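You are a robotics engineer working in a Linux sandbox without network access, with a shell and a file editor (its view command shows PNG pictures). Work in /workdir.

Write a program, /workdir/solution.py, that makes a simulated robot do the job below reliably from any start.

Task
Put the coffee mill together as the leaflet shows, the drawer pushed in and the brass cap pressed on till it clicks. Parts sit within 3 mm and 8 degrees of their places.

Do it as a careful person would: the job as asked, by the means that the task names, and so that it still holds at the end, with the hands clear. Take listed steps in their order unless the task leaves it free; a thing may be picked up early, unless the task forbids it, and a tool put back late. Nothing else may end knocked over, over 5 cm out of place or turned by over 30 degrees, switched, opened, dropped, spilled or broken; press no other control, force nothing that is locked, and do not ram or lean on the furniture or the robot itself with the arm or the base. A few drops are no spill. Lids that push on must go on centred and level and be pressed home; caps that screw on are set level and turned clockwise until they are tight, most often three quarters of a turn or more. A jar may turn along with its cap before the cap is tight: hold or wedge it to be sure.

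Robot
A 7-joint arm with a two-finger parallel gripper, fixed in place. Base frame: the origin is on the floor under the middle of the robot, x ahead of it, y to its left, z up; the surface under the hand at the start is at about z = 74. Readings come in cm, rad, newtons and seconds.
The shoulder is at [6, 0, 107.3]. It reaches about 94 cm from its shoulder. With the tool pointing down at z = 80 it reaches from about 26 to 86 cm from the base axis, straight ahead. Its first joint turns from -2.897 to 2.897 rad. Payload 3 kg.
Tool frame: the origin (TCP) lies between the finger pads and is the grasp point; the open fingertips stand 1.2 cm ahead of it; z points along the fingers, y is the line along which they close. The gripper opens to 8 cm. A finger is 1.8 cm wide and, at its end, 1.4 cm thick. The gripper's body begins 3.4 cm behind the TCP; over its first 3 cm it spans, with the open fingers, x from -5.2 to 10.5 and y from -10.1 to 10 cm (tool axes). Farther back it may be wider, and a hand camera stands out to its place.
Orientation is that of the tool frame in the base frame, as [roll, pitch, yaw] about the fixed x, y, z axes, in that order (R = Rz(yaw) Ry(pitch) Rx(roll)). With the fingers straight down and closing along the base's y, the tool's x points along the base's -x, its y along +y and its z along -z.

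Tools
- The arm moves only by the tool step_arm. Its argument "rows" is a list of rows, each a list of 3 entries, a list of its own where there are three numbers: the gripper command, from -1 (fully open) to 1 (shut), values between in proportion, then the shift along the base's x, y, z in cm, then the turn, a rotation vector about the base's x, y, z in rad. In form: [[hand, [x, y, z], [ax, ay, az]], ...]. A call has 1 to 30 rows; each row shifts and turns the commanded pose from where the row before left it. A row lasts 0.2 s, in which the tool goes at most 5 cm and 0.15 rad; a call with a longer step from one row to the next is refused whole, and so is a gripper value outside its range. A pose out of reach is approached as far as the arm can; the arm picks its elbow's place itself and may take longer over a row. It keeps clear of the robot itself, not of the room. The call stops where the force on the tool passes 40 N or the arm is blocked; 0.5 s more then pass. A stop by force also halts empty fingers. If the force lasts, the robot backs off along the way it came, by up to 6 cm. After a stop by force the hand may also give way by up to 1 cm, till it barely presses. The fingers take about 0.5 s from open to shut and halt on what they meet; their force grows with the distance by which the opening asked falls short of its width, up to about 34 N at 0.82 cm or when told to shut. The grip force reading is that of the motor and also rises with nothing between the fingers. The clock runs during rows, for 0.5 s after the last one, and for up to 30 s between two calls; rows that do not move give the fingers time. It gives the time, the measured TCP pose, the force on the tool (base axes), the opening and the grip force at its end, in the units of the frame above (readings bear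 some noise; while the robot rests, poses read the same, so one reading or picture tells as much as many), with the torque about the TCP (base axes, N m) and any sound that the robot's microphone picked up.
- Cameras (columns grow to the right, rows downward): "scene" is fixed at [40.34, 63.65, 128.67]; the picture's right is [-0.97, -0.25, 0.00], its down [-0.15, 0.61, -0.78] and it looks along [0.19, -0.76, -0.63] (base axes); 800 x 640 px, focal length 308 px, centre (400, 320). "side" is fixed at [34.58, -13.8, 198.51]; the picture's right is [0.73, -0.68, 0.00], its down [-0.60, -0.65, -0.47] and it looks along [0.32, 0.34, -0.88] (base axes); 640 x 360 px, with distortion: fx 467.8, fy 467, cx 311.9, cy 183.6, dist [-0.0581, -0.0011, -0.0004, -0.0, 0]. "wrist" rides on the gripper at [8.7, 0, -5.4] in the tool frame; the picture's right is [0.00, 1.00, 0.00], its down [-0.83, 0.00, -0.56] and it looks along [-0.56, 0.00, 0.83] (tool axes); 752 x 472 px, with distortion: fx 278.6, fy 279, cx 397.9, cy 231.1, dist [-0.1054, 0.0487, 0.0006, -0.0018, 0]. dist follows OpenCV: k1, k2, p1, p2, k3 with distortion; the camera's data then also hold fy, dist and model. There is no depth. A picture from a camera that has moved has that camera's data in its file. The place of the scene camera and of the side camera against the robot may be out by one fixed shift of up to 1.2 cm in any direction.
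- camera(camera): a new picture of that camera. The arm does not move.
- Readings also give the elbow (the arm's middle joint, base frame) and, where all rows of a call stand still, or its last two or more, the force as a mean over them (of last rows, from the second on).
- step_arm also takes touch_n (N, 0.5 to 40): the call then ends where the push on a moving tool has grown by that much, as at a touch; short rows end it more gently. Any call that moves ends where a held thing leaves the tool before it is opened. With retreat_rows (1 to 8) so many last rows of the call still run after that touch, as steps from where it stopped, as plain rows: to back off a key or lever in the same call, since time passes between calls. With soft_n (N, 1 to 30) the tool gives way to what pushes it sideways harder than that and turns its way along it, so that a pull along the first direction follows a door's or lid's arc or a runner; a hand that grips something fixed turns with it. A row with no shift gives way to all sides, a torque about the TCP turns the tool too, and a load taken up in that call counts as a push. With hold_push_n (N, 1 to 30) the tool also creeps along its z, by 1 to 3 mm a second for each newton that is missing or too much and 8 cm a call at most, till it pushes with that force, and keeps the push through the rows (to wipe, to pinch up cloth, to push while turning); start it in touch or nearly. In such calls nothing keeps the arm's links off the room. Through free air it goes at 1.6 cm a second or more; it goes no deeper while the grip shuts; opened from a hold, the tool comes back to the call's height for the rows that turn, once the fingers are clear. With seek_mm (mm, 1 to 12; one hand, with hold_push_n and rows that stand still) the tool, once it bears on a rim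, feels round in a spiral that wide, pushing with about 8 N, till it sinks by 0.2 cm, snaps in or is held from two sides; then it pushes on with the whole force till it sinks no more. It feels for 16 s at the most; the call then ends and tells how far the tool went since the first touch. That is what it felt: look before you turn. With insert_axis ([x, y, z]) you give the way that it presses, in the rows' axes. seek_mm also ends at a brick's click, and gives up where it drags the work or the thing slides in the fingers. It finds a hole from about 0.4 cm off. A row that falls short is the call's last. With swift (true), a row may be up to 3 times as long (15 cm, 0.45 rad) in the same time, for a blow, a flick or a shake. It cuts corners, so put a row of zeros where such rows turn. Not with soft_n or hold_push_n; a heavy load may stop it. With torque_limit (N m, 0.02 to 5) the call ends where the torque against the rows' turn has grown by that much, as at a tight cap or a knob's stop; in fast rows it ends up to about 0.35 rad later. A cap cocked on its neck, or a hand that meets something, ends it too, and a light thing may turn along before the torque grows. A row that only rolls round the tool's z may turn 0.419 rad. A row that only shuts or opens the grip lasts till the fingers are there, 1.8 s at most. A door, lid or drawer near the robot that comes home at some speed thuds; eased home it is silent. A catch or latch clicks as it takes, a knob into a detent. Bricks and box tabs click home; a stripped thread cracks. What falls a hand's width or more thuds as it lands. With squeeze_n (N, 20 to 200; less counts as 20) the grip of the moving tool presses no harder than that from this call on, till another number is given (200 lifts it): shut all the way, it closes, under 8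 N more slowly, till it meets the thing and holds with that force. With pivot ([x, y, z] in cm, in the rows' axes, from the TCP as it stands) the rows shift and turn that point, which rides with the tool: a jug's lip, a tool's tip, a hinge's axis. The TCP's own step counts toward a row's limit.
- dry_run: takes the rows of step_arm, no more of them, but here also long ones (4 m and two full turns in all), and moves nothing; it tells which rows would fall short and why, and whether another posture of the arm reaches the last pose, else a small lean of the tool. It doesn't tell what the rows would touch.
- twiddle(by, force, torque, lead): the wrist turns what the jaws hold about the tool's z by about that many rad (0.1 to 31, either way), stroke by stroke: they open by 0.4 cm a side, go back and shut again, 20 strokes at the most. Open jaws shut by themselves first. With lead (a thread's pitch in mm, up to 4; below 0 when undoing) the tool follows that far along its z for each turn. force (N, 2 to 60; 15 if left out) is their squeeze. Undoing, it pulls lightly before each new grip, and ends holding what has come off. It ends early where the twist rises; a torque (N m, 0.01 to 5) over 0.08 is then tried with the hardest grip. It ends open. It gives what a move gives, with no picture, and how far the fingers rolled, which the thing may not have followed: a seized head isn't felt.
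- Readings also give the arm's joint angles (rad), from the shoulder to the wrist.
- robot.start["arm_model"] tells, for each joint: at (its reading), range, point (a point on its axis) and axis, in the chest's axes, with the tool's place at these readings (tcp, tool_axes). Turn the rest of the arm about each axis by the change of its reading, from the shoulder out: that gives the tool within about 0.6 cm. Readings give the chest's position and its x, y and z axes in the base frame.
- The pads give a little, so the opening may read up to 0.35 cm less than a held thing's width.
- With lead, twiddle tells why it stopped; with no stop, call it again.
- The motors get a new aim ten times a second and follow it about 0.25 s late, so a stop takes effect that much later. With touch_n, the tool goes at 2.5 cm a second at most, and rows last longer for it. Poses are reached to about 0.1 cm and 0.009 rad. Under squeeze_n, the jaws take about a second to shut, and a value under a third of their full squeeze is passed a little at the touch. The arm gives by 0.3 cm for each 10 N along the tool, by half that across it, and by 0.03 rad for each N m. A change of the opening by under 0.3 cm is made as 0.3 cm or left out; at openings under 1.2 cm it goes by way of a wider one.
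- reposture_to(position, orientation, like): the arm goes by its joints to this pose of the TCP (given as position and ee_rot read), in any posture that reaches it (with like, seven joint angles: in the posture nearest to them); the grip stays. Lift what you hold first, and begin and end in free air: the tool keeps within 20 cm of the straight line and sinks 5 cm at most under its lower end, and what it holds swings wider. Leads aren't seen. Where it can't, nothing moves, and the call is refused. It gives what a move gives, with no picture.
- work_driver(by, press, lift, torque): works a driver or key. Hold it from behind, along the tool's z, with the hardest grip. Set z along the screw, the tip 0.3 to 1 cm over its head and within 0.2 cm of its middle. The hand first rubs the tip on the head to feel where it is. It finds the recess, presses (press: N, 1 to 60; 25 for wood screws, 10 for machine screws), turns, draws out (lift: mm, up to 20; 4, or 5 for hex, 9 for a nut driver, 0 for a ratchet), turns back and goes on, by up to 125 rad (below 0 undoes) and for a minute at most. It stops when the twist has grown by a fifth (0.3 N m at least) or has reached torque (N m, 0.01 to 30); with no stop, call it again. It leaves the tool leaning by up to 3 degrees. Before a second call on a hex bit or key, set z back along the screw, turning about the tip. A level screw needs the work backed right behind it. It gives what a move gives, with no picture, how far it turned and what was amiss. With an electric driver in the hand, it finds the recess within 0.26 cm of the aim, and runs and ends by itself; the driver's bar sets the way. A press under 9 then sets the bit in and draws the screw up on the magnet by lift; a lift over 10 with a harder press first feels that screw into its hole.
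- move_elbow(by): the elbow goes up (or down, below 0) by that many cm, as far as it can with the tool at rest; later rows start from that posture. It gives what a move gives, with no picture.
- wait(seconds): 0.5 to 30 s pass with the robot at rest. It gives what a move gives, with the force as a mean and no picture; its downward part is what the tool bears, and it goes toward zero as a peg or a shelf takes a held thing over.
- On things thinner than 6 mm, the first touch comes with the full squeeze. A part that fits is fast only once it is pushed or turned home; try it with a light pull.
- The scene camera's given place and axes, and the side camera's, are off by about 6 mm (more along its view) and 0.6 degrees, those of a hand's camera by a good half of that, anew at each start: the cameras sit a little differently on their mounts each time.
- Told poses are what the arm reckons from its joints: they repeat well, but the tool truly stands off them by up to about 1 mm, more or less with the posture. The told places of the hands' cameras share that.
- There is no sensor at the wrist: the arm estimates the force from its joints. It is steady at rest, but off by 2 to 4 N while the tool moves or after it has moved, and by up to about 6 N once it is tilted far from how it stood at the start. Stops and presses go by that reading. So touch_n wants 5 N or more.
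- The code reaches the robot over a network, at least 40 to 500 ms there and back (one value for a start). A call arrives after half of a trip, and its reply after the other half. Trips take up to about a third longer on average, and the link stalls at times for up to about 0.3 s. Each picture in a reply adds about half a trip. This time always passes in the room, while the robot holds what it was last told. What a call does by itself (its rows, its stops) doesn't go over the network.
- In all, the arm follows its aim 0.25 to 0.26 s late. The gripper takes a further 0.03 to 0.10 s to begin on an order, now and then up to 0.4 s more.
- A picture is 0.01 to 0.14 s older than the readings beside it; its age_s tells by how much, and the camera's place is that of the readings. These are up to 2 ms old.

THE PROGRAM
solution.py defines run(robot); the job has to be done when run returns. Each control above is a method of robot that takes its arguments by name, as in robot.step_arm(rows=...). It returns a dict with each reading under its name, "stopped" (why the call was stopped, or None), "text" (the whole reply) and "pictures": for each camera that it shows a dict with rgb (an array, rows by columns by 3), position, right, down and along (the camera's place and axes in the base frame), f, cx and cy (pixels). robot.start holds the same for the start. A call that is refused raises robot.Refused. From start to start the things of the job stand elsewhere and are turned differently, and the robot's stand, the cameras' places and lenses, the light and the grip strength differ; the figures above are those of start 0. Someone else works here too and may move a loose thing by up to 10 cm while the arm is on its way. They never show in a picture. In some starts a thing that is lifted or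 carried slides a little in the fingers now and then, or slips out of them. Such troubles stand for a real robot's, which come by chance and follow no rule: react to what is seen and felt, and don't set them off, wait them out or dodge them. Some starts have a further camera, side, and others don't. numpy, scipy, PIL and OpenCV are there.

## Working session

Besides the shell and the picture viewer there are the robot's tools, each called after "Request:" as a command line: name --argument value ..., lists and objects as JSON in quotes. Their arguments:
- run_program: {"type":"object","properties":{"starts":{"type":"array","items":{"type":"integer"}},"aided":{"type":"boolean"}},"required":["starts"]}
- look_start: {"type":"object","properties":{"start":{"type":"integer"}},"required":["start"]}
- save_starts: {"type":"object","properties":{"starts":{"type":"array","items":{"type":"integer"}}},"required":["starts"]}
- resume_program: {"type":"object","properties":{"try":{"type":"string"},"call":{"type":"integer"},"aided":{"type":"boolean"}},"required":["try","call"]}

Start 0 reads:
clock: 0.0
position: [35.83, 43.02, 106.64]
ee_rot: [-3.141, 0.0, 3.142]
contact_force: [0.0, 0.0, 0.0]
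wrist_torque: [0.0, 0.0, 0.0]
opening: 7.99
grasp_force: 0.0
joint angles: [0.956, -0.066, 0.009, 2.159, 0.0, 1.049, 0.965]
elbow: [9.49, 5.11, 139.41]
chest position: [0.01, 0.01, 107.29]
chest axes: [[1.0, 0.0, 0.0], [0.0, 1.0, 0.0], [0.0, 0.0, 1.0]]
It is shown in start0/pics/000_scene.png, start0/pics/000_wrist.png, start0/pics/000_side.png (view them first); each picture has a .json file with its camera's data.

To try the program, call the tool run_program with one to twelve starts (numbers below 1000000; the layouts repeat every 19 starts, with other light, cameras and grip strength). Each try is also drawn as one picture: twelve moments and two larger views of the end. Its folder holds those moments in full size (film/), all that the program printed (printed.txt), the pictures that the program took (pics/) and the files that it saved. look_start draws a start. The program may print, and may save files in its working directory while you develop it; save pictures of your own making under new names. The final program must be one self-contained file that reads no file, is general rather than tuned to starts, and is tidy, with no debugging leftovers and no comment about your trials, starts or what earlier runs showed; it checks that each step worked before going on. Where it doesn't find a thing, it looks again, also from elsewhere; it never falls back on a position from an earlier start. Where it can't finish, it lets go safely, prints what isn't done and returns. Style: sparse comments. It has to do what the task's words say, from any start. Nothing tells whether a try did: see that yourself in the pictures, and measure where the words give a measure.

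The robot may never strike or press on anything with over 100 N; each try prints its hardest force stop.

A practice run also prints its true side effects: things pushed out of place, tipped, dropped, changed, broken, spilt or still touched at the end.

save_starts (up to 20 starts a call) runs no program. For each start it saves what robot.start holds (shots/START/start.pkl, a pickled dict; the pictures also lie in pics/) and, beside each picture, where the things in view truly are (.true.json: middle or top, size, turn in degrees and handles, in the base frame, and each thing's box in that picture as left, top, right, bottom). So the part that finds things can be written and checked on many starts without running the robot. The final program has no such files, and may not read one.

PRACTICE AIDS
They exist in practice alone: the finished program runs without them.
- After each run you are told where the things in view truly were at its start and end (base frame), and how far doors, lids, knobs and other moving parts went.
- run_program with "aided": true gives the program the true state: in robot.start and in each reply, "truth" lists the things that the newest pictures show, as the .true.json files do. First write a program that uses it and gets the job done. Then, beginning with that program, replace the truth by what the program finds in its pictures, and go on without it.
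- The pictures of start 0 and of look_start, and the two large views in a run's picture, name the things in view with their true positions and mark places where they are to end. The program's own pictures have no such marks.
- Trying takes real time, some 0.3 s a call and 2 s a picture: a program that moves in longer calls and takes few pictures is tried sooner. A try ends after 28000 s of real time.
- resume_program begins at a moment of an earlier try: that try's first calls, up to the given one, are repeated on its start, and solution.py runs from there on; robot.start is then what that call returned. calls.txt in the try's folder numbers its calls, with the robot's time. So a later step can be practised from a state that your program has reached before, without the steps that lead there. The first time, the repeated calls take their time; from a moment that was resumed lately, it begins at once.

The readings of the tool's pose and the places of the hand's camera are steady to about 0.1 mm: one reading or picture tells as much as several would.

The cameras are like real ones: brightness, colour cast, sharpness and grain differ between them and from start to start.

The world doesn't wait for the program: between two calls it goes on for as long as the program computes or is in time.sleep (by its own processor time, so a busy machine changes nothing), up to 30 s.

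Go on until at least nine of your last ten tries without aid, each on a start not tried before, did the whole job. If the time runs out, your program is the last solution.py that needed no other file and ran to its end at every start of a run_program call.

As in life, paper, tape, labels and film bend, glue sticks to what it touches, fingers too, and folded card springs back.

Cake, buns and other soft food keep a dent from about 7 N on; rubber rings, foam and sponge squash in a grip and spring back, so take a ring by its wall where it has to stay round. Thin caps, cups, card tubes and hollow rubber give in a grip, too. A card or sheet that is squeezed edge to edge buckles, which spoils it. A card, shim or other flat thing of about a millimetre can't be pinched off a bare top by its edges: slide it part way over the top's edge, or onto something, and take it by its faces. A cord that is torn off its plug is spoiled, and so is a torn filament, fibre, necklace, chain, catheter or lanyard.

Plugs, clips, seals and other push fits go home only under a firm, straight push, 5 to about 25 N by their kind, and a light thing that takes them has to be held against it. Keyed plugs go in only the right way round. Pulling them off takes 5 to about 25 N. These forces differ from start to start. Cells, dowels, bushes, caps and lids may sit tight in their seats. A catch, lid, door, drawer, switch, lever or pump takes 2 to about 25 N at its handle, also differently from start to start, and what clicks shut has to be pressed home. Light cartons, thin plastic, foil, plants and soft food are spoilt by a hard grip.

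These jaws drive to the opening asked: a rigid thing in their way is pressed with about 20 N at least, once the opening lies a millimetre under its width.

```bash
cd /workdir; ls -laR . | head -50; cat start0/pics/*.json; nproc; free -g; python3 -V
```

```text
.:
total 16
drwxr-xr-x  4 agent agent 4096 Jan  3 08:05 .
drwxr-xr-x 22 root  root  4096 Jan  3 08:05 ..
drwxr-xr-x  2 agent agent 4096 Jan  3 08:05 pics
drwxr-xr-x  3 agent agent 4096 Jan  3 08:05 start0

./pics:
total 8
drwxr-xr-x 2 agent agent 4096 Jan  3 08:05 .
drwxr-xr-x 4 agent agent 4096 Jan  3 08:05 ..

./start0:
total 12
drwxr-xr-x 3 agent agent 4096 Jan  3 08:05 .
drwxr-xr-x 4 agent agent 4096 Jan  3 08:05 ..
drwxr-xr-x 2 agent agent 4096 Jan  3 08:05 pics

./start0/pics:
total 1612
drwxr-xr-x 2 agent agent   4096 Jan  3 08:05 .
drwxr-xr-x 3 agent agent   4096 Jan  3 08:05 ..
-rw-r--r-- 1 agent agent    195 Jan  1  1970 000_scene.json
-rw-r--r-- 1 agent agent 804612 Jan  1  1970 000_scene.png
-rw-r--r-- 1 agent agent    273 Jan  1  1970 000_side.json
-rw-r--r-- 1 agent agent 291152 Jan  1  1970 000_side.png
-rw-r--r-- 1 agent agent    274 Jan  1  1970 000_wrist.json
-rw-r--r-- 1 agent agent 524498 Jan  1  1970 000_wrist.png
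{"position": [40.34, 63.65, 128.67], "right": [-0.9693, -0.2459, 0.0], "down": [-0.1542, 0.6078, -0.779], "along": [0.1915, -0.7551, -0.627], "f": 308.4, "cx": 400.0, "cy": 320.0, "age_s": 0.033}{"position": [34.58, -13.8, 198.51], "right": [0.7308, -0.6826, 0.0], "down": [-0.6032, -0.6458, -0.4681], "along": [0.3195, 0.342, -0.8837], "f": 467.8, "cx": 311.9, "cy": 183.6, "fy": 467.0, "dist": [-0.0581, -0.0011, -0.0004, -0.0, 0], "model": "radial", "age_s": 0.033}{"position": [27.14, 42.94, 111.92], "right": [0.0007, 1.0, -0.0002], "down": [0.8274, -0.0005, 0.5617], "along": [0.5617, -0.0005, -0.8274], "f": 278.6, "cx": 397.9, "cy": 231.1, "fy": 279.0, "dist": [-0.1054, 0.0487, 0.0006, -0.0018, 0], "model": "radial", "age_s": 0.048}2
               total        used        free      shared  buff/cache   available
Mem:               3           0           3           0           0           3
Swap:              0           0           0
Python 3.13.15
```

View /workdir/start0/pics/000_scene.png

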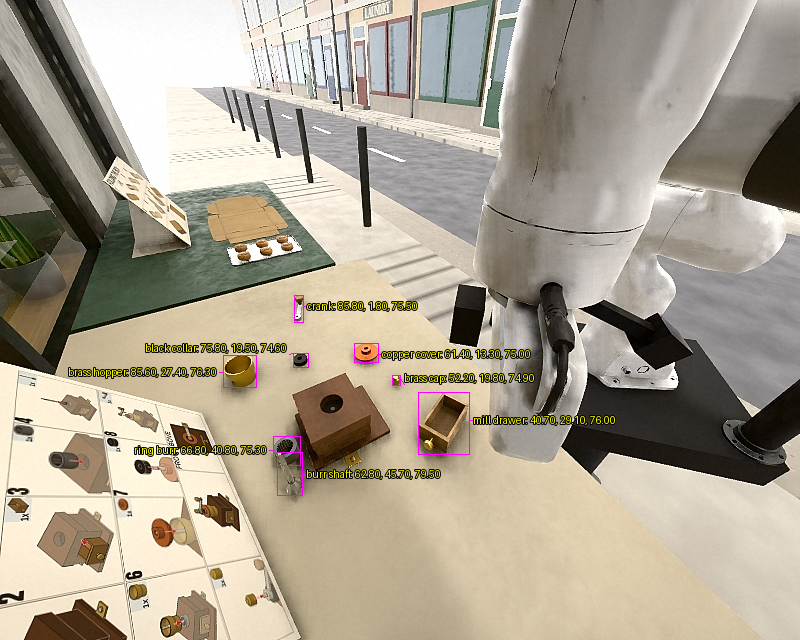

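View /workdir/start0/pics/000_wrist.png

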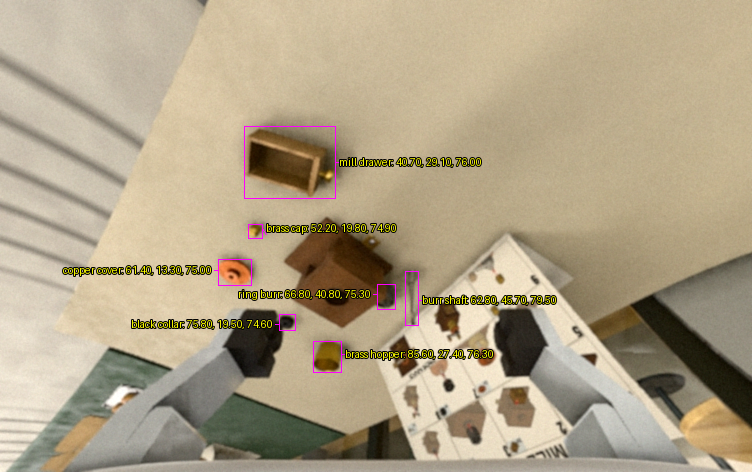

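View /workdir/start0/pics/000_side.png

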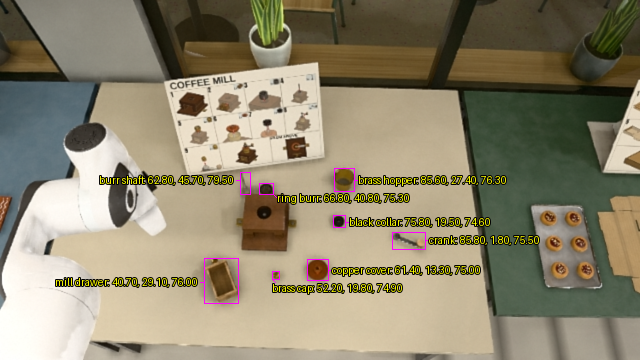

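Request:
save_starts --starts '[0,1,2,3,4,5,6,7,8,9,10,11,12,13,14,15,16,17,18,19]'

```text
shots/0: start.pkl, pics/000_scene.true.json, pics/000_wrist.true.json, pics/000_side.true.json
shots/1: start.pkl, pics/000_scene.true.json, pics/000_wrist.true.json, pics/000_side.true.json
shots/2: start.pkl, pics/000_scene.true.json, pics/000_wrist.true.json, pics/000_side.true.json
shots/3: start.pkl, pics/000_scene.true.json, pics/000_wrist.true.json, pics/000_side.true.json
shots/4: start.pkl, pics/000_scene.true.json, pics/000_wrist.true.json, pics/000_side.true.json
shots/5: start.pkl, pics/000_scene.true.json, pics/000_wrist.true.json, pics/000_side.true.json
shots/6: start.pkl, pics/000_scene.true.json, pics/000_wrist.true.json, pics/000_side.true.json
shots/7: start.pkl, pics/000_scene.true.json, pics/000_wrist.true.json, pics/000_side.true.json
shots/8: start.pkl, pics/000_scene.true.json, pics/000_wrist.true.json, pics/000_side.true.json
shots/9: start.pkl, pics/000_scene.true.json, pics/000_wrist.true.json, pics/000_side.true.json
shots/10: start.pkl, pics/000_scene.true.json, pics/000_wrist.true.json, pics/000_side.true.json
shots/11: start.pkl, pics/000_scene.true.json, pics/000_wrist.true.json, pics/000_side.true.json
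shots/12: start.pkl, pics/000_scene.true.json, pics/000_wrist.true.json, pics/000_side.true.json
shots/13: start.pkl, pics/000_scene.true.json, pics/000_wrist.true.json, pics/000_side.true.json
shots/14: start.pkl, pics/000_scene.true.json, pics/000_wrist.true.json, pics/000_side.true.json
shots/15: start.pkl, pics/000_scene.true.json, pics/000_wrist.true.json, pics/000_side.true.json
shots/16: start.pkl, pics/000_scene.true.json, pics/000_wrist.true.json, pics/000_side.true.json
shots/17: start.pkl, pics/000_scene.true.json, pics/000_wrist.true.json, pics/000_side.true.json
shots/18: start.pkl, pics/000_scene.true.json, pics/000_wrist.true.json, pics/000_side.true.json
shots/19: start.pkl, pics/000_scene.true.json, pics/000_wrist.true.json, pics/000_side.true.json
```

Request:
look_start --start 1

```text
clock: 0.0
position: [18.95, 39.39, 111.12]
ee_rot: [-3.141, 0.0, 3.142]
contact_force: [0.0, 0.0, 0.0]
wrist_torque: [0.0, 0.0, 0.0]
opening: 8.0
grasp_force: 0.1
joint angles: [1.239, -0.435, 0.012, 2.412, 0.005, 1.166, 1.248]
elbow: [3.99, -5.51, 139.39]
chest position: [-0.01, -0.01, 107.3]
chest axes: [[1.0, 0.0004, 0.0], [-0.0004, 1.0, 0.0], [0.0, 0.0, 1.0]]
pictures: runs/002_start1/pics/000_scene.png, runs/002_start1/pics/000_wrist.png, runs/002_start1/pics/000_side.png
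```

```bash
cd /workdir; ls -R shots/0; cat shots/0/pics/000_scene.true.json; echo; python3 -c "
import pickle
d=pickle.load(open('shots/0/start.pkl','rb'))
for k,v in d.items():
    if k!='pictures': print(k,':',v)
for k,v in d['pictures'].items():
    print(k,{a:(b if a!='rgb' else b.shape) for a,b in v.items()})
"; pip list 2>/dev/null; which gcc g++ cc clang
```

```text
shots/0:
pics
start.pkl

shots/0/pics:
000_scene.json
000_scene.png
000_scene.true.json
000_side.json
000_side.png
000_side.true.json
000_wrist.json
000_wrist.png
000_wrist.true.json
{"time_s": 0.0, "things": [{"name": "mill drawer", "centre": [40.7, 29.1, 76.0], "size": [6.0, 11.2, 4.1], "yaw": 161.0, "tilt": 0, "foot_top_z": [74.0, 78.1], "box": [418, 392, 469, 454]}, {"name": "ring burr", "centre": [66.8, 40.8, 75.3], "size": [4.0, 4.0, 2.6], "yaw": 75.0, "tilt": 0, "foot_top_z": [74.0, 76.6], "box": [273, 436, 300, 465]}, {"name": "burr shaft", "centre": [62.8, 45.7, 79.5], "size": [2.5, 2.5, 11.0], "yaw": -38.0, "tilt": 0, "foot_top_z": [74.0, 85.0], "box": [277, 452, 302, 495]}, {"name": "brass hopper", "centre": [85.6, 27.4, 76.3], "size": [6.0, 6.0, 4.6], "yaw": -67.0, "tilt": 0, "foot_top_z": [74.0, 78.6], "box": [223, 355, 256, 387]}, {"name": "copper cover", "centre": [61.4, 13.3, 75.0], "size": [5.9, 5.9, 2.1], "yaw": 5.0, "tilt": 0, "foot_top_z": [74.0, 76.1], "box": [354, 343, 378, 362]}, {"name": "black collar", "centre": [75.8, 19.5, 74.6], "size": [3.2, 3.2, 1.2], "yaw": 61.0, "tilt": 0, "foot_top_z": [74.0, 75.2], "box": [293, 353, 308, 367]}, {"name": "crank", "centre": [85.8, 1.8, 75.5], "size": [8.8, 2.2, 3.0], "yaw": -67.0, "tilt": 0, "foot_top_z": [74.0, 77.0], "box": [294, 295, 303, 322]}, {"name": "brass cap", "centre": [52.2, 19.8, 74.9], "size": [1.8, 1.8, 1.8], "yaw": -28.0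, "tilt": 0, "foot_top_z": [74.0, 75.8], "box": [392, 375, 400, 385]}]}
stopped : None
text : clock: 0.0
position: [35.83, 43.02, 106.64]
ee_rot: [-3.141, 0.0, 3.142]
contact_force: [0.0, 0.0, 0.0]
wrist_torque: [0.0, 0.0, 0.0]
opening: 7.99
grasp_force: 0.0
joint angles: [0.956, -0.066, 0.009, 2.159, 0.0, 1.049, 0.965]
elbow: [9.49, 5.11, 139.41]
chest position: [0.01, 0.01, 107.29]
chest axes: [[1.0, 0.0, 0.0], [0.0, 1.0, 0.0], [0.0, 0.0, 1.0]]
clock : 0.0
position : [35.83, 43.02, 106.64]
ee_rot : [-3.141, 0.0, 3.142]
contact_force : [0.0, 0.0, 0.0]
wrist_torque : [0.0, 0.0, 0.0]
opening : 7.99
grasp_force : 0.0
joint angles : [0.956, -0.066, 0.009, 2.159, 0.0, 1.049, 0.965]
elbow : [9.49, 5.11, 139.41]
chest position : [0.01, 0.01, 107.29]
chest axes : [[1.0, 0.0, 0.0], [0.0, 1.0, 0.0], [0.0, 0.0, 1.0]]
arm_model : {'at': [0.95627, -0.06562, 0.0082, 2.15932, 0.00052, 1.04842, 0.96429], 'range': [[-2.86234, 2.86234], [-1.72788, 1.72788], [-2.86234, 2.86234], [0.10472, 3.03687], [-2.86234, 2.86234], [-0.57596, 3.12414], [-3.64774, 2.07694]], 'point': [[6.0, 0.0, 0.0], [6.0, 0.0, 0.0], [4.8, -1.69, 31.53], [9.5, 5.07, 32.07], [30.81, 35.79, 20.04], [30.81, 35.79, 20.04], [35.82, 43.02, 9.34]], 'axis': [[0.0, 0.0, 1.0], [-0.8171, 0.5765, 0.0], [-0.0378, -0.0536, 0.9978], [-0.8218, 0.5698, -0.0005], [0.4939, 0.7118, -0.4994], [-0.8216, 0.5701, 0.0], [-0.0003, -0.0005, -1.0]], 'slides': [False, False, False, False, False, False, False], 'tcp': [35.82, 43.01, -0.66], 'tool_axes': [[-1.0, 0.0002, 0.0003], [0.0002, 1.0, -0.0005], [-0.0003, -0.0005, -1.0]]}
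scene {'position': array([ 40.34,  63.65, 128.67]), 'right': array([-0.9693, -0.2459,  0.    ]), 'down': array([-0.1542,  0.6078, -0.779 ]), 'along': array([ 0.1915, -0.7551, -0.627 ]), 'f': 308.4, 'cx': 400.0, 'cy': 320.0, 'age_s': 0.033, 'rgb': (640, 800, 3)}
wrist {'position': array([ 27.14,  42.94, 111.92]), 'right': array([ 7.e-04,  1.e+00, -2.e-04]), 'down': array([ 8.274e-01, -5.000e-04,  5.617e-01]), 'along': array([ 5.617e-01, -5.000e-04, -8.274e-01]), 'f': 278.6, 'cx': 397.9, 'cy': 231.1, 'fy': 279.0, 'dist': array([-0.1054,  0.0487,  0.0006, -0.0018,  0.    ]), 'model': 'radial', 'age_s': 0.048, 'rgb': (472, 752, 3)}
side {'position': array([ 34.58, -13.8 , 198.51]), 'right': array([ 0.7308, -0.6826,  0.    ]), 'down': array([-0.6032, -0.6458, -0.4681]), 'along': array([ 0.3195,  0.342 , -0.8837]), 'f': 467.8, 'cx': 311.9, 'cy': 183.6, 'fy': 467.0, 'dist': array([-0.0581, -0.0011, -0.0004, -0.    ,  0.    ]), 'model': 'radial', 'age_s': 0.033, 'rgb': (360, 640, 3)}which: no gcc in (/usr/local/sbin:/usr/local/bin:/usr/sbin:/usr/bin:/sbin:/bin)
which: no g++ in (/usr/local/sbin:/usr/local/bin:/usr/sbin:/usr/bin:/sbin:/bin)
which: no cc in (/usr/local/sbin:/usr/local/bin:/usr/sbin:/usr/bin:/sbin:/bin)
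which: no clang in (/usr/local/sbin:/usr/local/bin:/usr/sbin:/usr/bin:/sbin:/bin)
```

View /workdir/runs/002_start1/pics/000_scene.png

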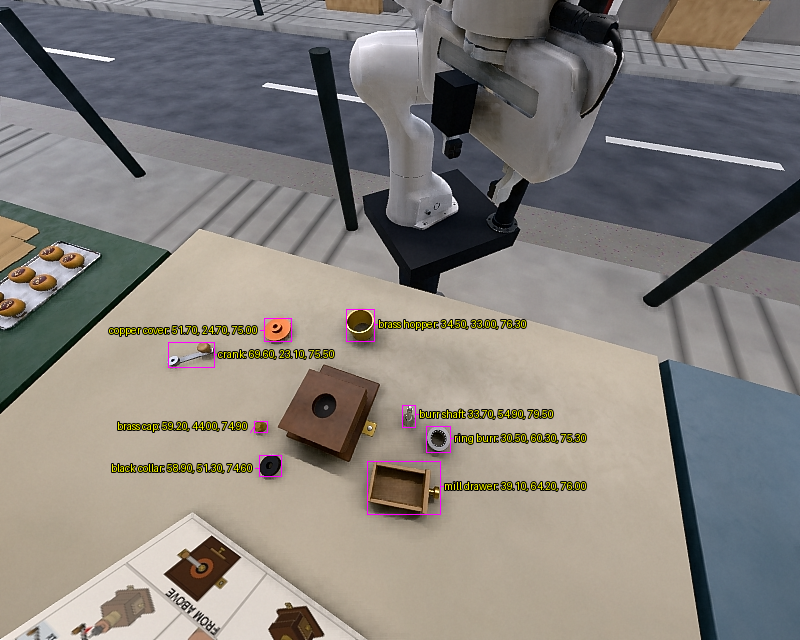

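View /workdir/runs/002_start1/pics/000_side.png

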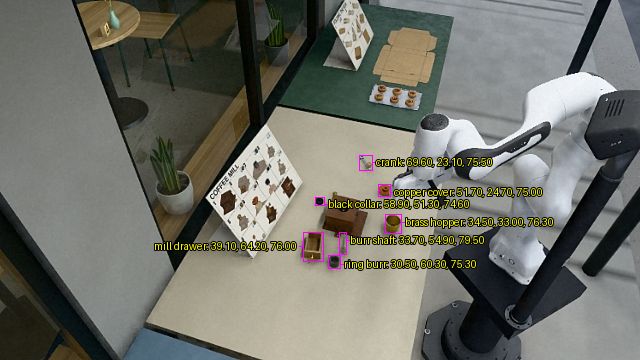

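```bash
cd /workdir; python3 -c "
import numpy, scipy, cv2, PIL; print(numpy.__version__, scipy.__version__, cv2.__version__, PIL.__version__)
import pkgutil; print([m.name for m in pkgutil.iter_modules() if 'site-packages' in str(m.module_finder)])
import pickle,json,glob
for s in range(20):
    d=pickle.load(open(f'shots/{s}/start.pkl','rb'))
    T={}
    for f in glob.glob(f'shots/{s}/pics/*.true.json'):
        for t in json.load(open(f))['things']: T[t['name']]=t
    print(s,d['position'],d['ee_rot'],d['joint angles'],[(k,v['rgb'].shape,v['f'],list(map(float,v['position']))) for k,v in d['pictures'].items()])
    for n,t in T.items(): print('    ',n,t['centre'],t['size'],t['yaw'],t['tilt'],t['foot_top_z'], [k for k in t if k not in ('name','centre','size','yaw','tilt','foot_top_z','box')])
"
```

```text
2.3.5 1.16.1 4.12.0 12.3.0
['OpenGL', 'PIL', 'absl', 'etils', 'fsspec', 'glfw', 'importlib_resources', 'mujoco', 'numpy', 'scipy', 'typing_extensions', 'zipp']
0 [35.83, 43.02, 106.64] [-3.141, 0.0, 3.142] [0.956, -0.066, 0.009, 2.159, 0.0, 1.049, 0.965] [('scene', (640, 800, 3), 308.4, [40.34, 63.65, 128.67]), ('wrist', (472, 752, 3), 278.6, [27.14, 42.94, 111.92]), ('side', (360, 640, 3), 467.8, [34.58, -13.8, 198.51])]
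     mill drawer [40.7, 29.1, 76.0] [6.0, 11.2, 4.1] 161.0 0 [74.0, 78.1] []
     ring burr [66.8, 40.8, 75.3] [4.0, 4.0, 2.6] 75.0 0 [74.0, 76.6] []
     burr shaft [62.8, 45.7, 79.5] [2.5, 2.5, 11.0] -38.0 0 [74.0, 85.0] []
     brass hopper [85.6, 27.4, 76.3] [6.0, 6.0, 4.6] -67.0 0 [74.0, 78.6] []
     copper cover [61.4, 13.3, 75.0] [5.9, 5.9, 2.1] 5.0 0 [74.0, 76.1] []
     black collar [75.8, 19.5, 74.6] [3.2, 3.2, 1.2] 61.0 0 [74.0, 75.2] []
     crank [85.8, 1.8, 75.5] [8.8, 2.2, 3.0] -67.0 0 [74.0, 77.0] []
     brass cap [52.2, 19.8, 74.9] [1.8, 1.8, 1.8] -28.0 0 [74.0, 75.8] []
1 [18.95, 39.39, 111.12] [-3.141, 0.0, 3.142] [1.239, -0.435, 0.012, 2.412, 0.005, 1.166, 1.248] [('scene', (640, 800, 3), 268.1, [39.61, 64.18, 128.26]), ('wrist', (472, 752, 3), 278.6, [10.28, 39.34, 116.41]), ('side', (360, 640, 3), 467.8, [-49.85, 110.79, 214.11])]
     mill drawer [39.1, 64.2, 76.0] [6.0, 11.2, 4.1] -125.0 0 [74.0, 78.1] []
     ring burr [30.5, 60.3, 75.3] [4.0, 4.0, 2.6] 2.0 0 [74.0, 76.6] []
     burr shaft [33.7, 54.9, 79.5] [2.5, 2.5, 11.0] -62.0 0 [74.0, 85.0] []
     brass hopper [34.5, 33.0, 76.3] [6.0, 6.0, 4.6] 174.0 0 [74.0, 78.6] []
     copper cover [51.7, 24.7, 75.0] [5.9, 5.9, 2.1] -66.0 0 [74.0, 76.1] []
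     black collar [58.9, 51.3, 74.6] [3.2, 3.2, 1.2] 50.0 0 [74.0, 75.2] []
     crank [69.6, 23.1, 75.5] [8.8, 2.2, 3.0] 175.0 0 [74.0, 77.0] []
     brass cap [59.2, 44.0, 74.9] [1.8, 1.8, 1.8] -69.0 0 [74.0, 75.8] []
2 [27.28, -30.31, 101.9] [-3.141, -0.003, -3.136] [-0.904, -0.485, -0.054, 2.7, -0.035, 0.927, -0.935] [('scene', (640, 800, 3), 390.2, [39.86, 48.84, 144.44]), ('wrist', (472, 752, 3), 278.6, [18.62, -30.42, 107.21]), ('side', (360, 640, 3), 467.8, [9.42, -130.43, 142.12])]
     mill drawer [64.5, 21.8, 76.0] [6.0, 11.2, 4.1] 126.0 0 [74.0, 78.1] []
     ring burr [57.5, -25.4, 75.3] [4.0, 4.0, 2.6] -179.0 0 [74.0, 76.6] []
     burr shaft [68.4, 7.5, 79.5] [2.5, 2.5, 11.0] -124.0 0 [74.0, 85.0] []
     brass hopper [56.9, 6.6, 76.3] [6.0, 6.0, 4.6] 95.0 0 [74.0, 78.6] []
     copper cover [50.1, -35.2, 75.0] [5.9, 5.9, 2.1] -75.0 0 [74.0, 76.1] []
     black collar [74.6, -17.9, 74.6] [3.2, 3.2, 1.2] -47.0 0 [74.0, 75.2] []
     crank [64.9, -28.7, 75.5] [8.8, 2.2, 3.0] 108.0 0 [74.0, 77.0] []
     brass cap [46.6, -8.1, 74.9] [1.8, 1.8, 1.8] -79.0 0 [74.0, 75.8] []
3 [47.96, 7.64, 106.96] [3.142, 0.0, -3.14] [0.164, -0.363, 0.014, 2.459, 0.007, 1.045, 0.173] [('scene', (640, 800, 3), 332.2, [6.24, -64.66, 144.55]), ('wrist', (472, 752, 3), 278.6, [39.29, 7.53, 112.24]), ('side', (360, 640, 3), 467.8, [-0.31, -88.0, 141.9])]
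     mill drawer [54.9, 4.9, 76.0] [6.0, 11.2, 4.1] -6.0 0 [74.0, 78.1] []
     ring burr [45.4, -27.2, 75.3] [4.0, 4.0, 2.6] 9.0 0 [74.0, 76.6] []
     burr shaft [57.4, -11.0, 79.5] [2.5, 2.5, 11.0] -65.0 0 [74.0, 85.0] []
     brass hopper [38.5, -39.2, 76.3] [6.0, 6.0, 4.6] 179.0 0 [74.0, 78.6] []
     copper cover [71.7, -28.6, 75.0] [5.9, 5.9, 2.1] -59.0 0 [74.0, 76.1] []
     black collar [65.7, -39.6, 74.6] [3.2, 3.2, 1.2] 2.0 0 [74.0, 75.2] []
     crank [54.8, -58.5, 75.5] [8.8, 2.2, 3.0] 47.0 0 [74.0, 77.0] []
     brass cap [45.0, -40.0, 74.9] [1.8, 1.8, 1.8] 100.0 0 [74.0, 75.8] []
4 [47.9, 7.95, 105.03] [3.139, 0.0, 3.14] [0.18, -0.342, 0.007, 2.491, 0.005, 0.991, 0.187] [('scene', (640, 800, 3), 344.2, [21.99, 63.36, 129.08]), ('wrist', (472, 752, 3), 278.6, [39.23, 7.9, 110.3]), ('side', (360, 640, 3), 467.8, [10.57, -71.28, 150.86])]
     mill drawer [53.5, 1.3, 76.0] [6.0, 11.2, 4.1] -173.0 0 [74.0, 78.1] []
     ring burr [68.6, -6.9, 75.3] [4.0, 4.0, 2.6] -126.0 0 [74.0, 76.6] []
     burr shaft [78.3, -4.3, 79.5] [2.5, 2.5, 11.0] -103.0 0 [74.0, 85.0] []
     brass hopper [77.4, -52.9, 76.3] [6.0, 6.0, 4.6] 104.0 0 [74.0, 78.6] []
     copper cover [52.7, -22.3, 75.0] [5.9, 5.9, 2.1] 150.0 0 [74.0, 76.1] []
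     black collar [81.7, -13.7, 74.6] [3.2, 3.2, 1.2] 10.0 0 [74.0, 75.2] []
     crank [81.2, -21.5, 75.5] [8.8, 2.2, 3.0] -79.0 0 [74.0, 77.0] []
     brass cap [64.6, -28.5, 74.9] [1.8, 1.8, 1.8] -38.0 0 [74.0, 75.8] []
5 [47.55, -9.61, 102.5] [3.141, 0.0, -3.141] [-0.021, -0.312, -0.202, 2.529, -0.077, 0.922, -0.168] [('scene', (640, 800, 3), 322.4, [22.93, -49.39, 128.4]), ('wrist', (472, 752, 3), 278.6, [38.87, -9.69, 107.81]), ('side', (360, 640, 3), 467.8, [105.58, 241.84, 183.08])]
     mill drawer [38.5, 3.5, 76.0] [6.0, 11.2, 4.1] 121.0 0 [74.0, 78.1] []
     ring burr [45.7, -7.0, 75.3] [4.0, 4.0, 2.6] 86.0 0 [74.0, 76.6] []
     burr shaft [58.4, 10.2, 79.5] [2.5, 2.5, 11.0] -114.0 0 [74.0, 85.0] []
     brass hopper [74.7, 1.4, 76.3] [6.0, 6.0, 4.6] 39.0 0 [74.0, 78.6] []
     copper cover [44.9, -23.3, 75.0] [5.9, 5.9, 2.1] 106.0 0 [74.0, 76.1] []
     black collar [63.2, -29.7, 74.6] [3.2, 3.2, 1.2] -160.0 0 [74.0, 75.2] []
     crank [50.5, -43.2, 75.5] [8.8, 2.2, 3.0] 135.0 0 [74.0, 77.0] []
     brass cap [71.9, -20.5, 74.9] [1.8, 1.8, 1.8] -34.0 0 [74.0, 75.8] []
6 [24.12, -33.33, 103.55] [-3.141, 0.0, -3.142] [-1.065, -0.478, -0.009, 2.649, -0.005, 0.97, -1.07] [('scene', (640, 800, 3), 379.3, [40.0, 48.38, 129.02]), ('wrist', (472, 752, 3), 278.6, [15.41, -33.41, 108.82]), ('side', (360, 640, 3), 467.8, [94.73, 252.77, 208.57])]
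     mill drawer [61.0, -0.8, 76.0] [6.0, 11.2, 4.1] -19.0 0 [74.0, 78.1] []
     ring burr [43.5, -2.2, 75.3] [4.0, 4.0, 2.6] 21.0 0 [74.0, 76.6] []
     burr shaft [51.5, -6.6, 79.5] [2.5, 2.5, 11.0] -97.0 0 [74.0, 85.0] []
     brass hopper [55.3, -43.1, 76.3] [6.0, 6.0, 4.6] 49.0 0 [74.0, 78.6] []
     copper cover [42.0, -62.1, 75.0] [5.9, 5.9, 2.1] -69.0 0 [74.0, 76.1] []
     black collar [47.3, -33.3, 74.6] [3.2, 3.2, 1.2] 139.0 0 [74.0, 75.2] []
     crank [42.1, -13.6, 75.5] [8.8, 2.2, 3.0] 154.0 0 [74.0, 77.0] []
     brass cap [56.4, -10.8, 74.9] [1.8, 1.8, 1.8] -128.0 0 [74.0, 75.8] []
7 [49.27, 19.26, 103.58] [-3.141, 0.0, 3.141] [0.419, -0.18, 0.0, 2.368, 0.0, 0.951, 0.419] [('scene', (640, 800, 3), 312.4, [6.35, -49.52, 144.74]), ('wrist', (472, 752, 3), 278.6, [40.58, 19.2, 108.89]), ('side', (360, 640, 3), 467.8, [92.33, 233.84, 172.71])]
     mill drawer [74.4, 7.0, 76.0] [6.0, 11.2, 4.1] 72.0 0 [74.0, 78.1] []
     ring burr [79.0, -11.3, 75.3] [4.0, 4.0, 2.6] -123.0 0 [74.0, 76.6] []
     burr shaft [53.6, -1.5, 79.5] [2.5, 2.5, 11.0] -107.0 0 [74.0, 85.0] []
     brass hopper [55.8, -37.5, 76.3] [6.0, 6.0, 4.6] 16.0 0 [74.0, 78.6] []
     copper cover [39.4, -14.4, 75.0] [5.9, 5.9, 2.1] -169.0 0 [74.0, 76.1] []
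     black collar [53.3, -51.8, 74.6] [3.2, 3.2, 1.2] 171.0 0 [74.0, 75.2] []
     crank [51.8, -26.7, 75.5] [8.8, 2.2, 3.0] -155.0 0 [74.0, 77.0] []
     brass cap [65.5, -39.2, 74.9] [1.8, 1.8, 1.8] 117.0 0 [74.0, 75.8] []
8 [38.09, 28.16, 105.32] [3.141, 0.0, 3.142] [0.719, -0.344, 0.0, 2.485, 0.0, 1.0, 0.719] [('scene', (640, 800, 3), 346.5, [5.85, 64.71, 144.24]), ('wrist', (472, 752, 3), 278.6, [29.44, 28.08, 110.55]), ('side', (360, 640, 3), 467.8, [-85.28, 186.31, 182.64])]
     mill drawer [25.7, 63.8, 76.0] [6.0, 11.2, 4.1] 133.0 0 [74.0, 78.1] []
     ring burr [24.4, 74.7, 75.3] [4.0, 4.0, 2.6] 20.0 0 [74.0, 76.6] []
     burr shaft [44.5, 59.4, 79.5] [2.5, 2.5, 11.0] -79.0 0 [74.0, 85.0] []
     brass hopper [59.2, 38.4, 76.3] [6.0, 6.0, 4.6] 48.0 0 [74.0, 78.6] []
     copper cover [28.3, 36.2, 75.0] [5.9, 5.9, 2.1] 146.0 0 [74.0, 76.1] []
     black collar [60.4, 47.5, 74.6] [3.2, 3.2, 1.2] -85.0 0 [74.0, 75.2] []
     crank [75.6, 36.4, 75.5] [8.8, 2.2, 3.0] -60.0 0 [74.0, 77.0] []
     brass cap [55.8, 56.3, 74.9] [1.8, 1.8, 1.8] -50.0 0 [74.0, 75.8] []
9 [47.91, -12.34, 100.91] [3.141, 0.0, -3.142] [0.155, -0.276, -0.438, 2.517, -0.148, 0.881, -0.173] [('scene', (640, 800, 3), 290.8, [22.62, 64.04, 128.42]), ('wrist', (472, 752, 3), 278.6, [39.24, -12.42, 106.18]), ('side', (360, 640, 3), 467.8, [96.49, -87.71, 156.27])]
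     mill drawer [30.2, 46.4, 76.0] [6.0, 11.2, 4.1] -161.0 0 [74.0, 78.1] []
     ring burr [41.4, 69.5, 75.3] [4.0, 4.0, 2.6] -19.0 0 [74.0, 76.6] []
     burr shaft [52.5, 54.2, 79.5] [2.5, 2.5, 11.0] -76.0 0 [74.0, 85.0] []
     brass hopper [72.0, 36.4, 76.3] [6.0, 6.0, 4.6] -129.0 0 [74.0, 78.6] []
     copper cover [69.5, 24.5, 75.0] [5.9, 5.9, 2.1] 165.0 0 [74.0, 76.1] []
     black collar [73.0, 12.2, 74.6] [3.2, 3.2, 1.2] 23.0 0 [74.0, 75.2] []
     crank [72.8, 2.0, 75.5] [8.8, 2.2, 3.0] 157.0 0 [74.0, 77.0] []
     brass cap [78.3, 39.9, 74.9] [1.8, 1.8, 1.8] 118.0 0 [74.0, 75.8] []
10 [38.2, -27.44, 106.65] [-3.141, 0.0, 3.14] [0.197, -0.557, -0.826, 2.454, -0.443, 1.127, -0.346] [('scene', (640, 800, 3), 341.6, [6.42, -49.44, 128.85]), ('wrist', (472, 752, 3), 278.6, [29.52, -27.53, 111.92]), ('side', (360, 640, 3), 467.8, [94.65, -262.51, 147.99])]
     mill drawer [56.1, 21.0, 76.0] [6.0, 11.2, 4.1] -116.0 0 [74.0, 78.1] []
     ring burr [70.0, 3.5, 75.3] [4.0, 4.0, 2.6] -57.0 0 [74.0, 76.6] []
     burr shaft [54.1, 9.3, 79.5] [2.5, 2.5, 11.0] -118.0 0 [74.0, 85.0] []
     brass hopper [60.0, -27.9, 76.3] [6.0, 6.0, 4.6] 154.0 0 [74.0, 78.6] []
     copper cover [49.9, -38.3, 75.0] [5.9, 5.9, 2.1] 22.0 0 [74.0, 76.1] []
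     black collar [70.7, -22.6, 74.6] [3.2, 3.2, 1.2] 123.0 0 [74.0, 75.2] []
     crank [45.2, -6.2, 75.5] [8.8, 2.2, 3.0] 146.0 0 [74.0, 77.0] []
     brass cap [72.1, -15.9, 74.9] [1.8, 1.8, 1.8] -136.0 0 [74.0, 75.8] []
11 [30.09, 47.24, 111.32] [3.139, 0.0, -3.142] [1.066, -0.082, 0.031, 2.056, 0.003, 1.166, 1.098] [('scene', (640, 800, 3), 319.4, [40.31, 50.21, 144.05]), ('wrist', (472, 752, 3), 278.6, [21.41, 47.15, 116.58]), ('side', (360, 640, 3), 467.8, [26.97, -79.57, 215.82])]
     mill drawer [37.3, 47.0, 76.0] [6.0, 11.2, 4.1] 155.0 0 [74.0, 78.1] []
     ring burr [50.1, 14.6, 75.3] [4.0, 4.0, 2.6] 1.0 0 [74.0, 76.6] []
     burr shaft [60.4, 42.2, 79.5] [2.5, 2.5, 11.0] -81.0 0 [74.0, 85.0] []
     brass hopper [58.6, 16.5, 76.3] [6.0, 6.0, 4.6] -127.0 0 [74.0, 78.6] []
     copper cover [70.6, 14.8, 75.0] [5.9, 5.9, 2.1] -61.0 0 [74.0, 76.1] []
     black collar [44.9, 18.6, 74.6] [3.2, 3.2, 1.2] 179.0 0 [74.0, 75.2] []
     crank [71.1, 24.7, 75.5] [8.8, 2.2, 3.0] 128.0 0 [74.0, 77.0] []
     brass cap [67.4, 2.1, 74.9] [1.8, 1.8, 1.8] -180.0 0 [74.0, 75.8] []
12 [51.13, -9.22, 103.04] [3.142, 0.0, -3.142] [0.145, -0.223, -0.339, 2.416, -0.091, 0.939, -0.133] [('scene', (640, 800, 3), 329.9, [6.14, -63.73, 129.27]), ('wrist', (472, 752, 3), 278.6, [42.45, -9.31, 108.34]), ('side', (360, 640, 3), 467.8, [64.5, -161.98, 217.01])]
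     mill drawer [57.1, 46.1, 76.0] [6.0, 11.2, 4.1] -87.0 0 [74.0, 78.1] []
     ring burr [33.9, 26.1, 75.3] [4.0, 4.0, 2.6] -114.0 0 [74.0, 76.6] []
     burr shaft [70.7, 13.6, 79.5] [2.5, 2.5, 11.0] -73.0 0 [74.0, 85.0] []
     brass hopper [48.8, -17.2, 76.3] [6.0, 6.0, 4.6] -38.0 0 [74.0, 78.6] []
     copper cover [62.6, -4.4, 75.0] [5.9, 5.9, 2.1] 21.0 0 [74.0, 76.1] []
     black collar [52.8, 25.8, 74.6] [3.2, 3.2, 1.2] -125.0 0 [74.0, 75.2] []
     crank [68.1, 5.7, 75.5] [8.8, 2.2, 3.0] 42.0 0 [74.0, 77.0] []
     brass cap [55.9, -5.7, 74.9] [1.8, 1.8, 1.8] -23.0 0 [74.0, 75.8] []
13 [34.4, 15.79, 111.73] [3.141, 0.0, 3.141] [0.461, -0.747, 0.04, 2.623, 0.028, 1.265, 0.482] [('scene', (640, 800, 3), 330.5, [40.39, -49.03, 144.34]), ('wrist', (472, 752, 3), 278.6, [25.71, 15.72, 117.03]), ('side', (360, 640, 3), 467.8, [-41.04, -41.9, 151.71])]
     mill drawer [67.7, 8.3, 76.0] [6.0, 11.2, 4.1] -154.0 0 [74.0, 78.1] []
     ring burr [54.5, -1.9, 75.3] [4.0, 4.0, 2.6] -84.0 0 [74.0, 76.6] []
     burr shaft [62.8, -7.2, 79.5] [2.5, 2.5, 11.0] -116.0 0 [74.0, 85.0] []
     brass hopper [77.3, -45.9, 76.3] [6.0, 6.0, 4.6] 106.0 0 [74.0, 78.6] []
     copper cover [41.1, -18.3, 75.0] [5.9, 5.9, 2.1] 109.0 0 [74.0, 76.1] []
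     black collar [73.1, -32.3, 74.6] [3.2, 3.2, 1.2] -54.0 0 [74.0, 75.2] []
     crank [58.6, -33.9, 75.5] [8.8, 2.2, 3.0] 12.0 0 [74.0, 77.0] []
     brass cap [41.1, -48.7, 74.9] [1.8, 1.8, 1.8] -85.0 0 [74.0, 75.8] []
14 [38.11, 15.23, 109.6] [-3.141, 0.0, 3.141] [0.438, -0.625, 0.003, 2.597, 0.002, 1.169, 0.44] [('scene', (640, 800, 3), 382.5, [40.45, 63.9, 144.46]), ('wrist', (472, 752, 3), 278.6, [29.47, 15.17, 114.91]), ('side', (360, 640, 3), 467.8, [4.66, 110.3, 145.88])]
     mill drawer [35.6, 34.0, 76.0] [6.0, 11.2, 4.1] -26.0 0 [74.0, 78.1] []
     ring burr [51.3, 22.9, 75.3] [4.0, 4.0, 2.6] -58.0 0 [74.0, 76.6] []
     burr shaft [54.8, 29.0, 79.5] [2.5, 2.5, 11.0] -63.0 0 [74.0, 85.0] []
     brass hopper [66.4, 22.2, 76.3] [6.0, 6.0, 4.6] -99.0 0 [74.0, 78.6] []
     copper cover [40.7, 18.1, 75.0] [5.9, 5.9, 2.1] -109.0 0 [74.0, 76.1] []
     black collar [53.9, -13.8, 74.6] [3.2, 3.2, 1.2] 154.0 0 [74.0, 75.2] []
     crank [68.0, 11.6, 75.5] [8.8, 2.2, 3.0] 66.0 0 [74.0, 77.0] []
     brass cap [48.0, -0.4, 74.9] [1.8, 1.8, 1.8] -55.0 0 [74.0, 75.8] []
15 [40.19, 8.36, 109.51] [-3.142, 0.0, -3.14] [0.225, -0.637, 0.012, 2.609, 0.009, 1.171, 0.23] [('scene', (640, 800, 3), 285.4, [40.18, 63.8, 128.48]), ('wrist', (472, 752, 3), 278.6, [31.49, 8.28, 114.79]), ('side', (360, 640, 3), 467.8, [-30.85, 80.46, 225.07])]
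     mill drawer [52.8, 53.3, 76.0] [6.0, 11.2, 4.1] 102.0 0 [74.0, 78.1] []
     ring burr [72.9, 42.3, 75.3] [4.0, 4.0, 2.6] 80.0 0 [74.0, 76.6] []
     burr shaft [42.2, 42.2, 79.5] [2.5, 2.5, 11.0] -57.0 0 [74.0, 85.0] []
     brass hopper [83.6, 8.4, 76.3] [6.0, 6.0, 4.6] -57.0 0 [74.0, 78.6] []
     copper cover [53.3, 15.9, 75.0] [5.9, 5.9, 2.1] 53.0 0 [74.0, 76.1] []
     black collar [83.3, 22.1, 74.6] [3.2, 3.2, 1.2] 23.0 0 [74.0, 75.2] []
     crank [69.2, 30.0, 75.5] [8.8, 2.2, 3.0] -60.0 0 [74.0, 77.0] []
     brass cap [74.5, 21.2, 74.9] [1.8, 1.8, 1.8] 8.0 0 [74.0, 75.8] []
16 [40.67, 12.47, 110.67] [3.141, 0.0, -3.142] [0.314, -0.588, 0.028, 2.545, 0.017, 1.183, 0.332] [('scene', (640, 800, 3), 303.6, [6.45, 49.95, 144.76]), ('wrist', (472, 752, 3), 278.6, [31.98, 12.4, 115.93]), ('side', (360, 640, 3), 467.8, [-37.71, 64.71, 185.71])]
     mill drawer [45.8, 62.6, 76.0] [6.0, 11.2, 4.1] 134.0 0 [74.0, 78.1] []
     ring burr [40.4, 44.0, 75.3] [4.0, 4.0, 2.6] 7.0 0 [74.0, 76.6] []
     burr shaft [51.1, 49.1, 79.5] [2.5, 2.5, 11.0] -68.0 0 [74.0, 85.0] []
     brass hopper [71.0, 28.7, 76.3] [6.0, 6.0, 4.6] -41.0 0 [74.0, 78.6] []
     copper cover [78.9, 15.3, 75.0] [5.9, 5.9, 2.1] -70.0 0 [74.0, 76.1] []
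     black collar [47.3, 24.5, 74.6] [3.2, 3.2, 1.2] -60.0 0 [74.0, 75.2] []
     crank [65.4, 18.5, 75.5] [8.8, 2.2, 3.0] 74.0 0 [74.0, 77.0] []
     brass cap [43.8, 29.8, 74.9] [1.8, 1.8, 1.8] -99.0 0 [74.0, 75.8] []
17 [35.38, 33.57, 111.46] [-3.141, 0.0, 3.141] [0.846, -0.339, 0.005, 2.318, 0.002, 1.162, 0.85] [('scene', (640, 800, 3), 311.8, [22.88, -63.69, 144.95]), ('wrist', (472, 752, 3), 278.6, [26.68, 33.51, 116.75]), ('side', (360, 640, 3), 467.8, [68.5, -205.49, 214.49])]
     mill drawer [45.4, 19.8, 76.0] [6.0, 11.2, 4.1] -156.0 0 [74.0, 78.1] []
     ring burr [44.0, -4.4, 75.3] [4.0, 4.0, 2.6] 66.0 0 [74.0, 76.6] []
     burr shaft [65.4, 7.7, 79.5] [2.5, 2.5, 11.0] -89.0 0 [74.0, 85.0] []
     brass hopper [71.4, -29.9, 76.3] [6.0, 6.0, 4.6] -42.0 0 [74.0, 78.6] []
     copper cover [50.7, 3.0, 75.0] [5.9, 5.9, 2.1] 93.0 0 [74.0, 76.1] []
     black collar [38.5, -16.1, 74.6] [3.2, 3.2, 1.2] -141.0 0 [74.0, 75.2] []
     crank [58.1, -22.5, 75.5] [8.8, 2.2, 3.0] 134.0 0 [74.0, 77.0] []
     brass cap [77.1, -12.6, 74.9] [1.8, 1.8, 1.8] -128.0 0 [74.0, 75.8] []
18 [-23.49, 33.65, 104.32] [3.141, 0.0, -3.141] [1.133, -0.579, 1.072, 2.407, 0.567, 1.11, 1.85] [('scene', (640, 800, 3), 322.8, [39.21, 50.35, 144.23]), ('wrist', (472, 752, 3), 278.6, [-32.17, 33.6, 109.61]), ('side', (360, 640, 3), 467.8, [-11.86, 5.61, 199.44])]
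     mill drawer [9.2, 76.6, 76.0] [6.0, 11.2, 4.1] -80.0 0 [74.0, 78.1] []
     ring burr [-11.0, 75.6, 75.3] [4.0, 4.0, 2.6] -1.0 0 [74.0, 76.6] []
     burr shaft [3.8, 67.1, 79.5] [2.5, 2.5, 11.0] -17.0 0 [74.0, 85.0] []
     brass hopper [47.3, 59.0, 76.3] [6.0, 6.0, 4.6] -109.0 0 [74.0, 78.6] []
     copper cover [7.2, 52.8, 75.0] [5.9, 5.9, 2.1] 142.0 0 [74.0, 76.1] []
     black collar [26.6, 48.8, 74.6] [3.2, 3.2, 1.2] -109.0 0 [74.0, 75.2] []
     crank [23.2, 78.0, 75.5] [8.8, 2.2, 3.0] -4.0 0 [74.0, 77.0] []
     brass cap [9.9, 44.5, 74.9] [1.8, 1.8, 1.8] -61.0 0 [74.0, 75.8] []
19 [53.78, -14.05, 110.18] [3.141, -0.002, 3.141] [0.243, -0.195, -0.499, 2.182, -0.103, 1.134, -0.206] [('scene', (640, 800, 3), 320.1, [22.35, 63.47, 128.94]), ('wrist', (472, 752, 3), 278.6, [45.1, -14.1, 115.48]), ('side', (360, 640, 3), 467.8, [-75.39, 149.03, 171.83])]
     mill drawer [40.7, 29.1, 76.0] [6.0, 11.2, 4.1] 161.0 0 [74.0, 78.1] []
     ring burr [66.8, 40.8, 75.3] [4.0, 4.0, 2.6] 75.0 0 [74.0, 76.6] []
     burr shaft [62.8, 45.7, 79.5] [2.5, 2.5, 11.0] -38.0 0 [74.0, 85.0] []
     brass hopper [85.6, 27.4, 76.3] [6.0, 6.0, 4.6] -67.0 0 [74.0, 78.6] []
     copper cover [61.4, 13.3, 75.0] [5.9, 5.9, 2.1] 5.0 0 [74.0, 76.1] []
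     black collar [75.8, 19.5, 74.6] [3.2, 3.2, 1.2] 61.0 0 [74.0, 75.2] []
     crank [85.8, 1.8, 75.5] [8.8, 2.2, 3.0] -67.0 0 [74.0, 77.0] []
     brass cap [52.2, 19.8, 74.9] [1.8, 1.8, 1.8] -28.0 0 [74.0, 75.8] []
```

```bash
cd /workdir; mkdir -p v; cat > mont.py <<'E'
import sys,cv2,numpy as np
def mont(ims,cols,w=None):
    ims=[cv2.imread(i) if isinstance(i,str) else i for i in ims]
    if w: ims=[cv2.resize(i,(w,int(i.shape[0]*w/i.shape[1])),interpolation=cv2.INTER_AREA if w<i.shape[1] else cv2.INTER_CUBIC) for i in ims]
    H=max(i.shape[0] for i in ims);W=max(i.shape[1] for i in ims)
    rows=(len(ims)+cols-1)//cols
    o=np.zeros((rows*H,cols*W,3),np.uint8)
    for k,i in enumerate(ims):
        if i.ndim==2: i=np.dstack([i]*3)
        o[k//cols*H:k//cols*H+i.shape[0],k%cols*W:k%cols*W+i.shape[1]]=i
    return o
if __name__=='__main__':
    cv2.imwrite(sys.argv[1],mont(sys.argv[4:],int(sys.argv[2]),int(sys.argv[3])))
E
python3 mont.py v/a.png 3 640 shots/{2,3,4,5,6,7,8,9,10}/pics/000_scene.png;python3 mont.py v/b.png 3 640 shots/{11,12,13,14,15,16,17,18,19}/pics/000_scene.png; python3 mont.py v/c.png 3 640 shots/{1,2,3,4,5,6,7,8,9,10,11,12}/pics/000_wrist.png
```

```text
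(no output)
```

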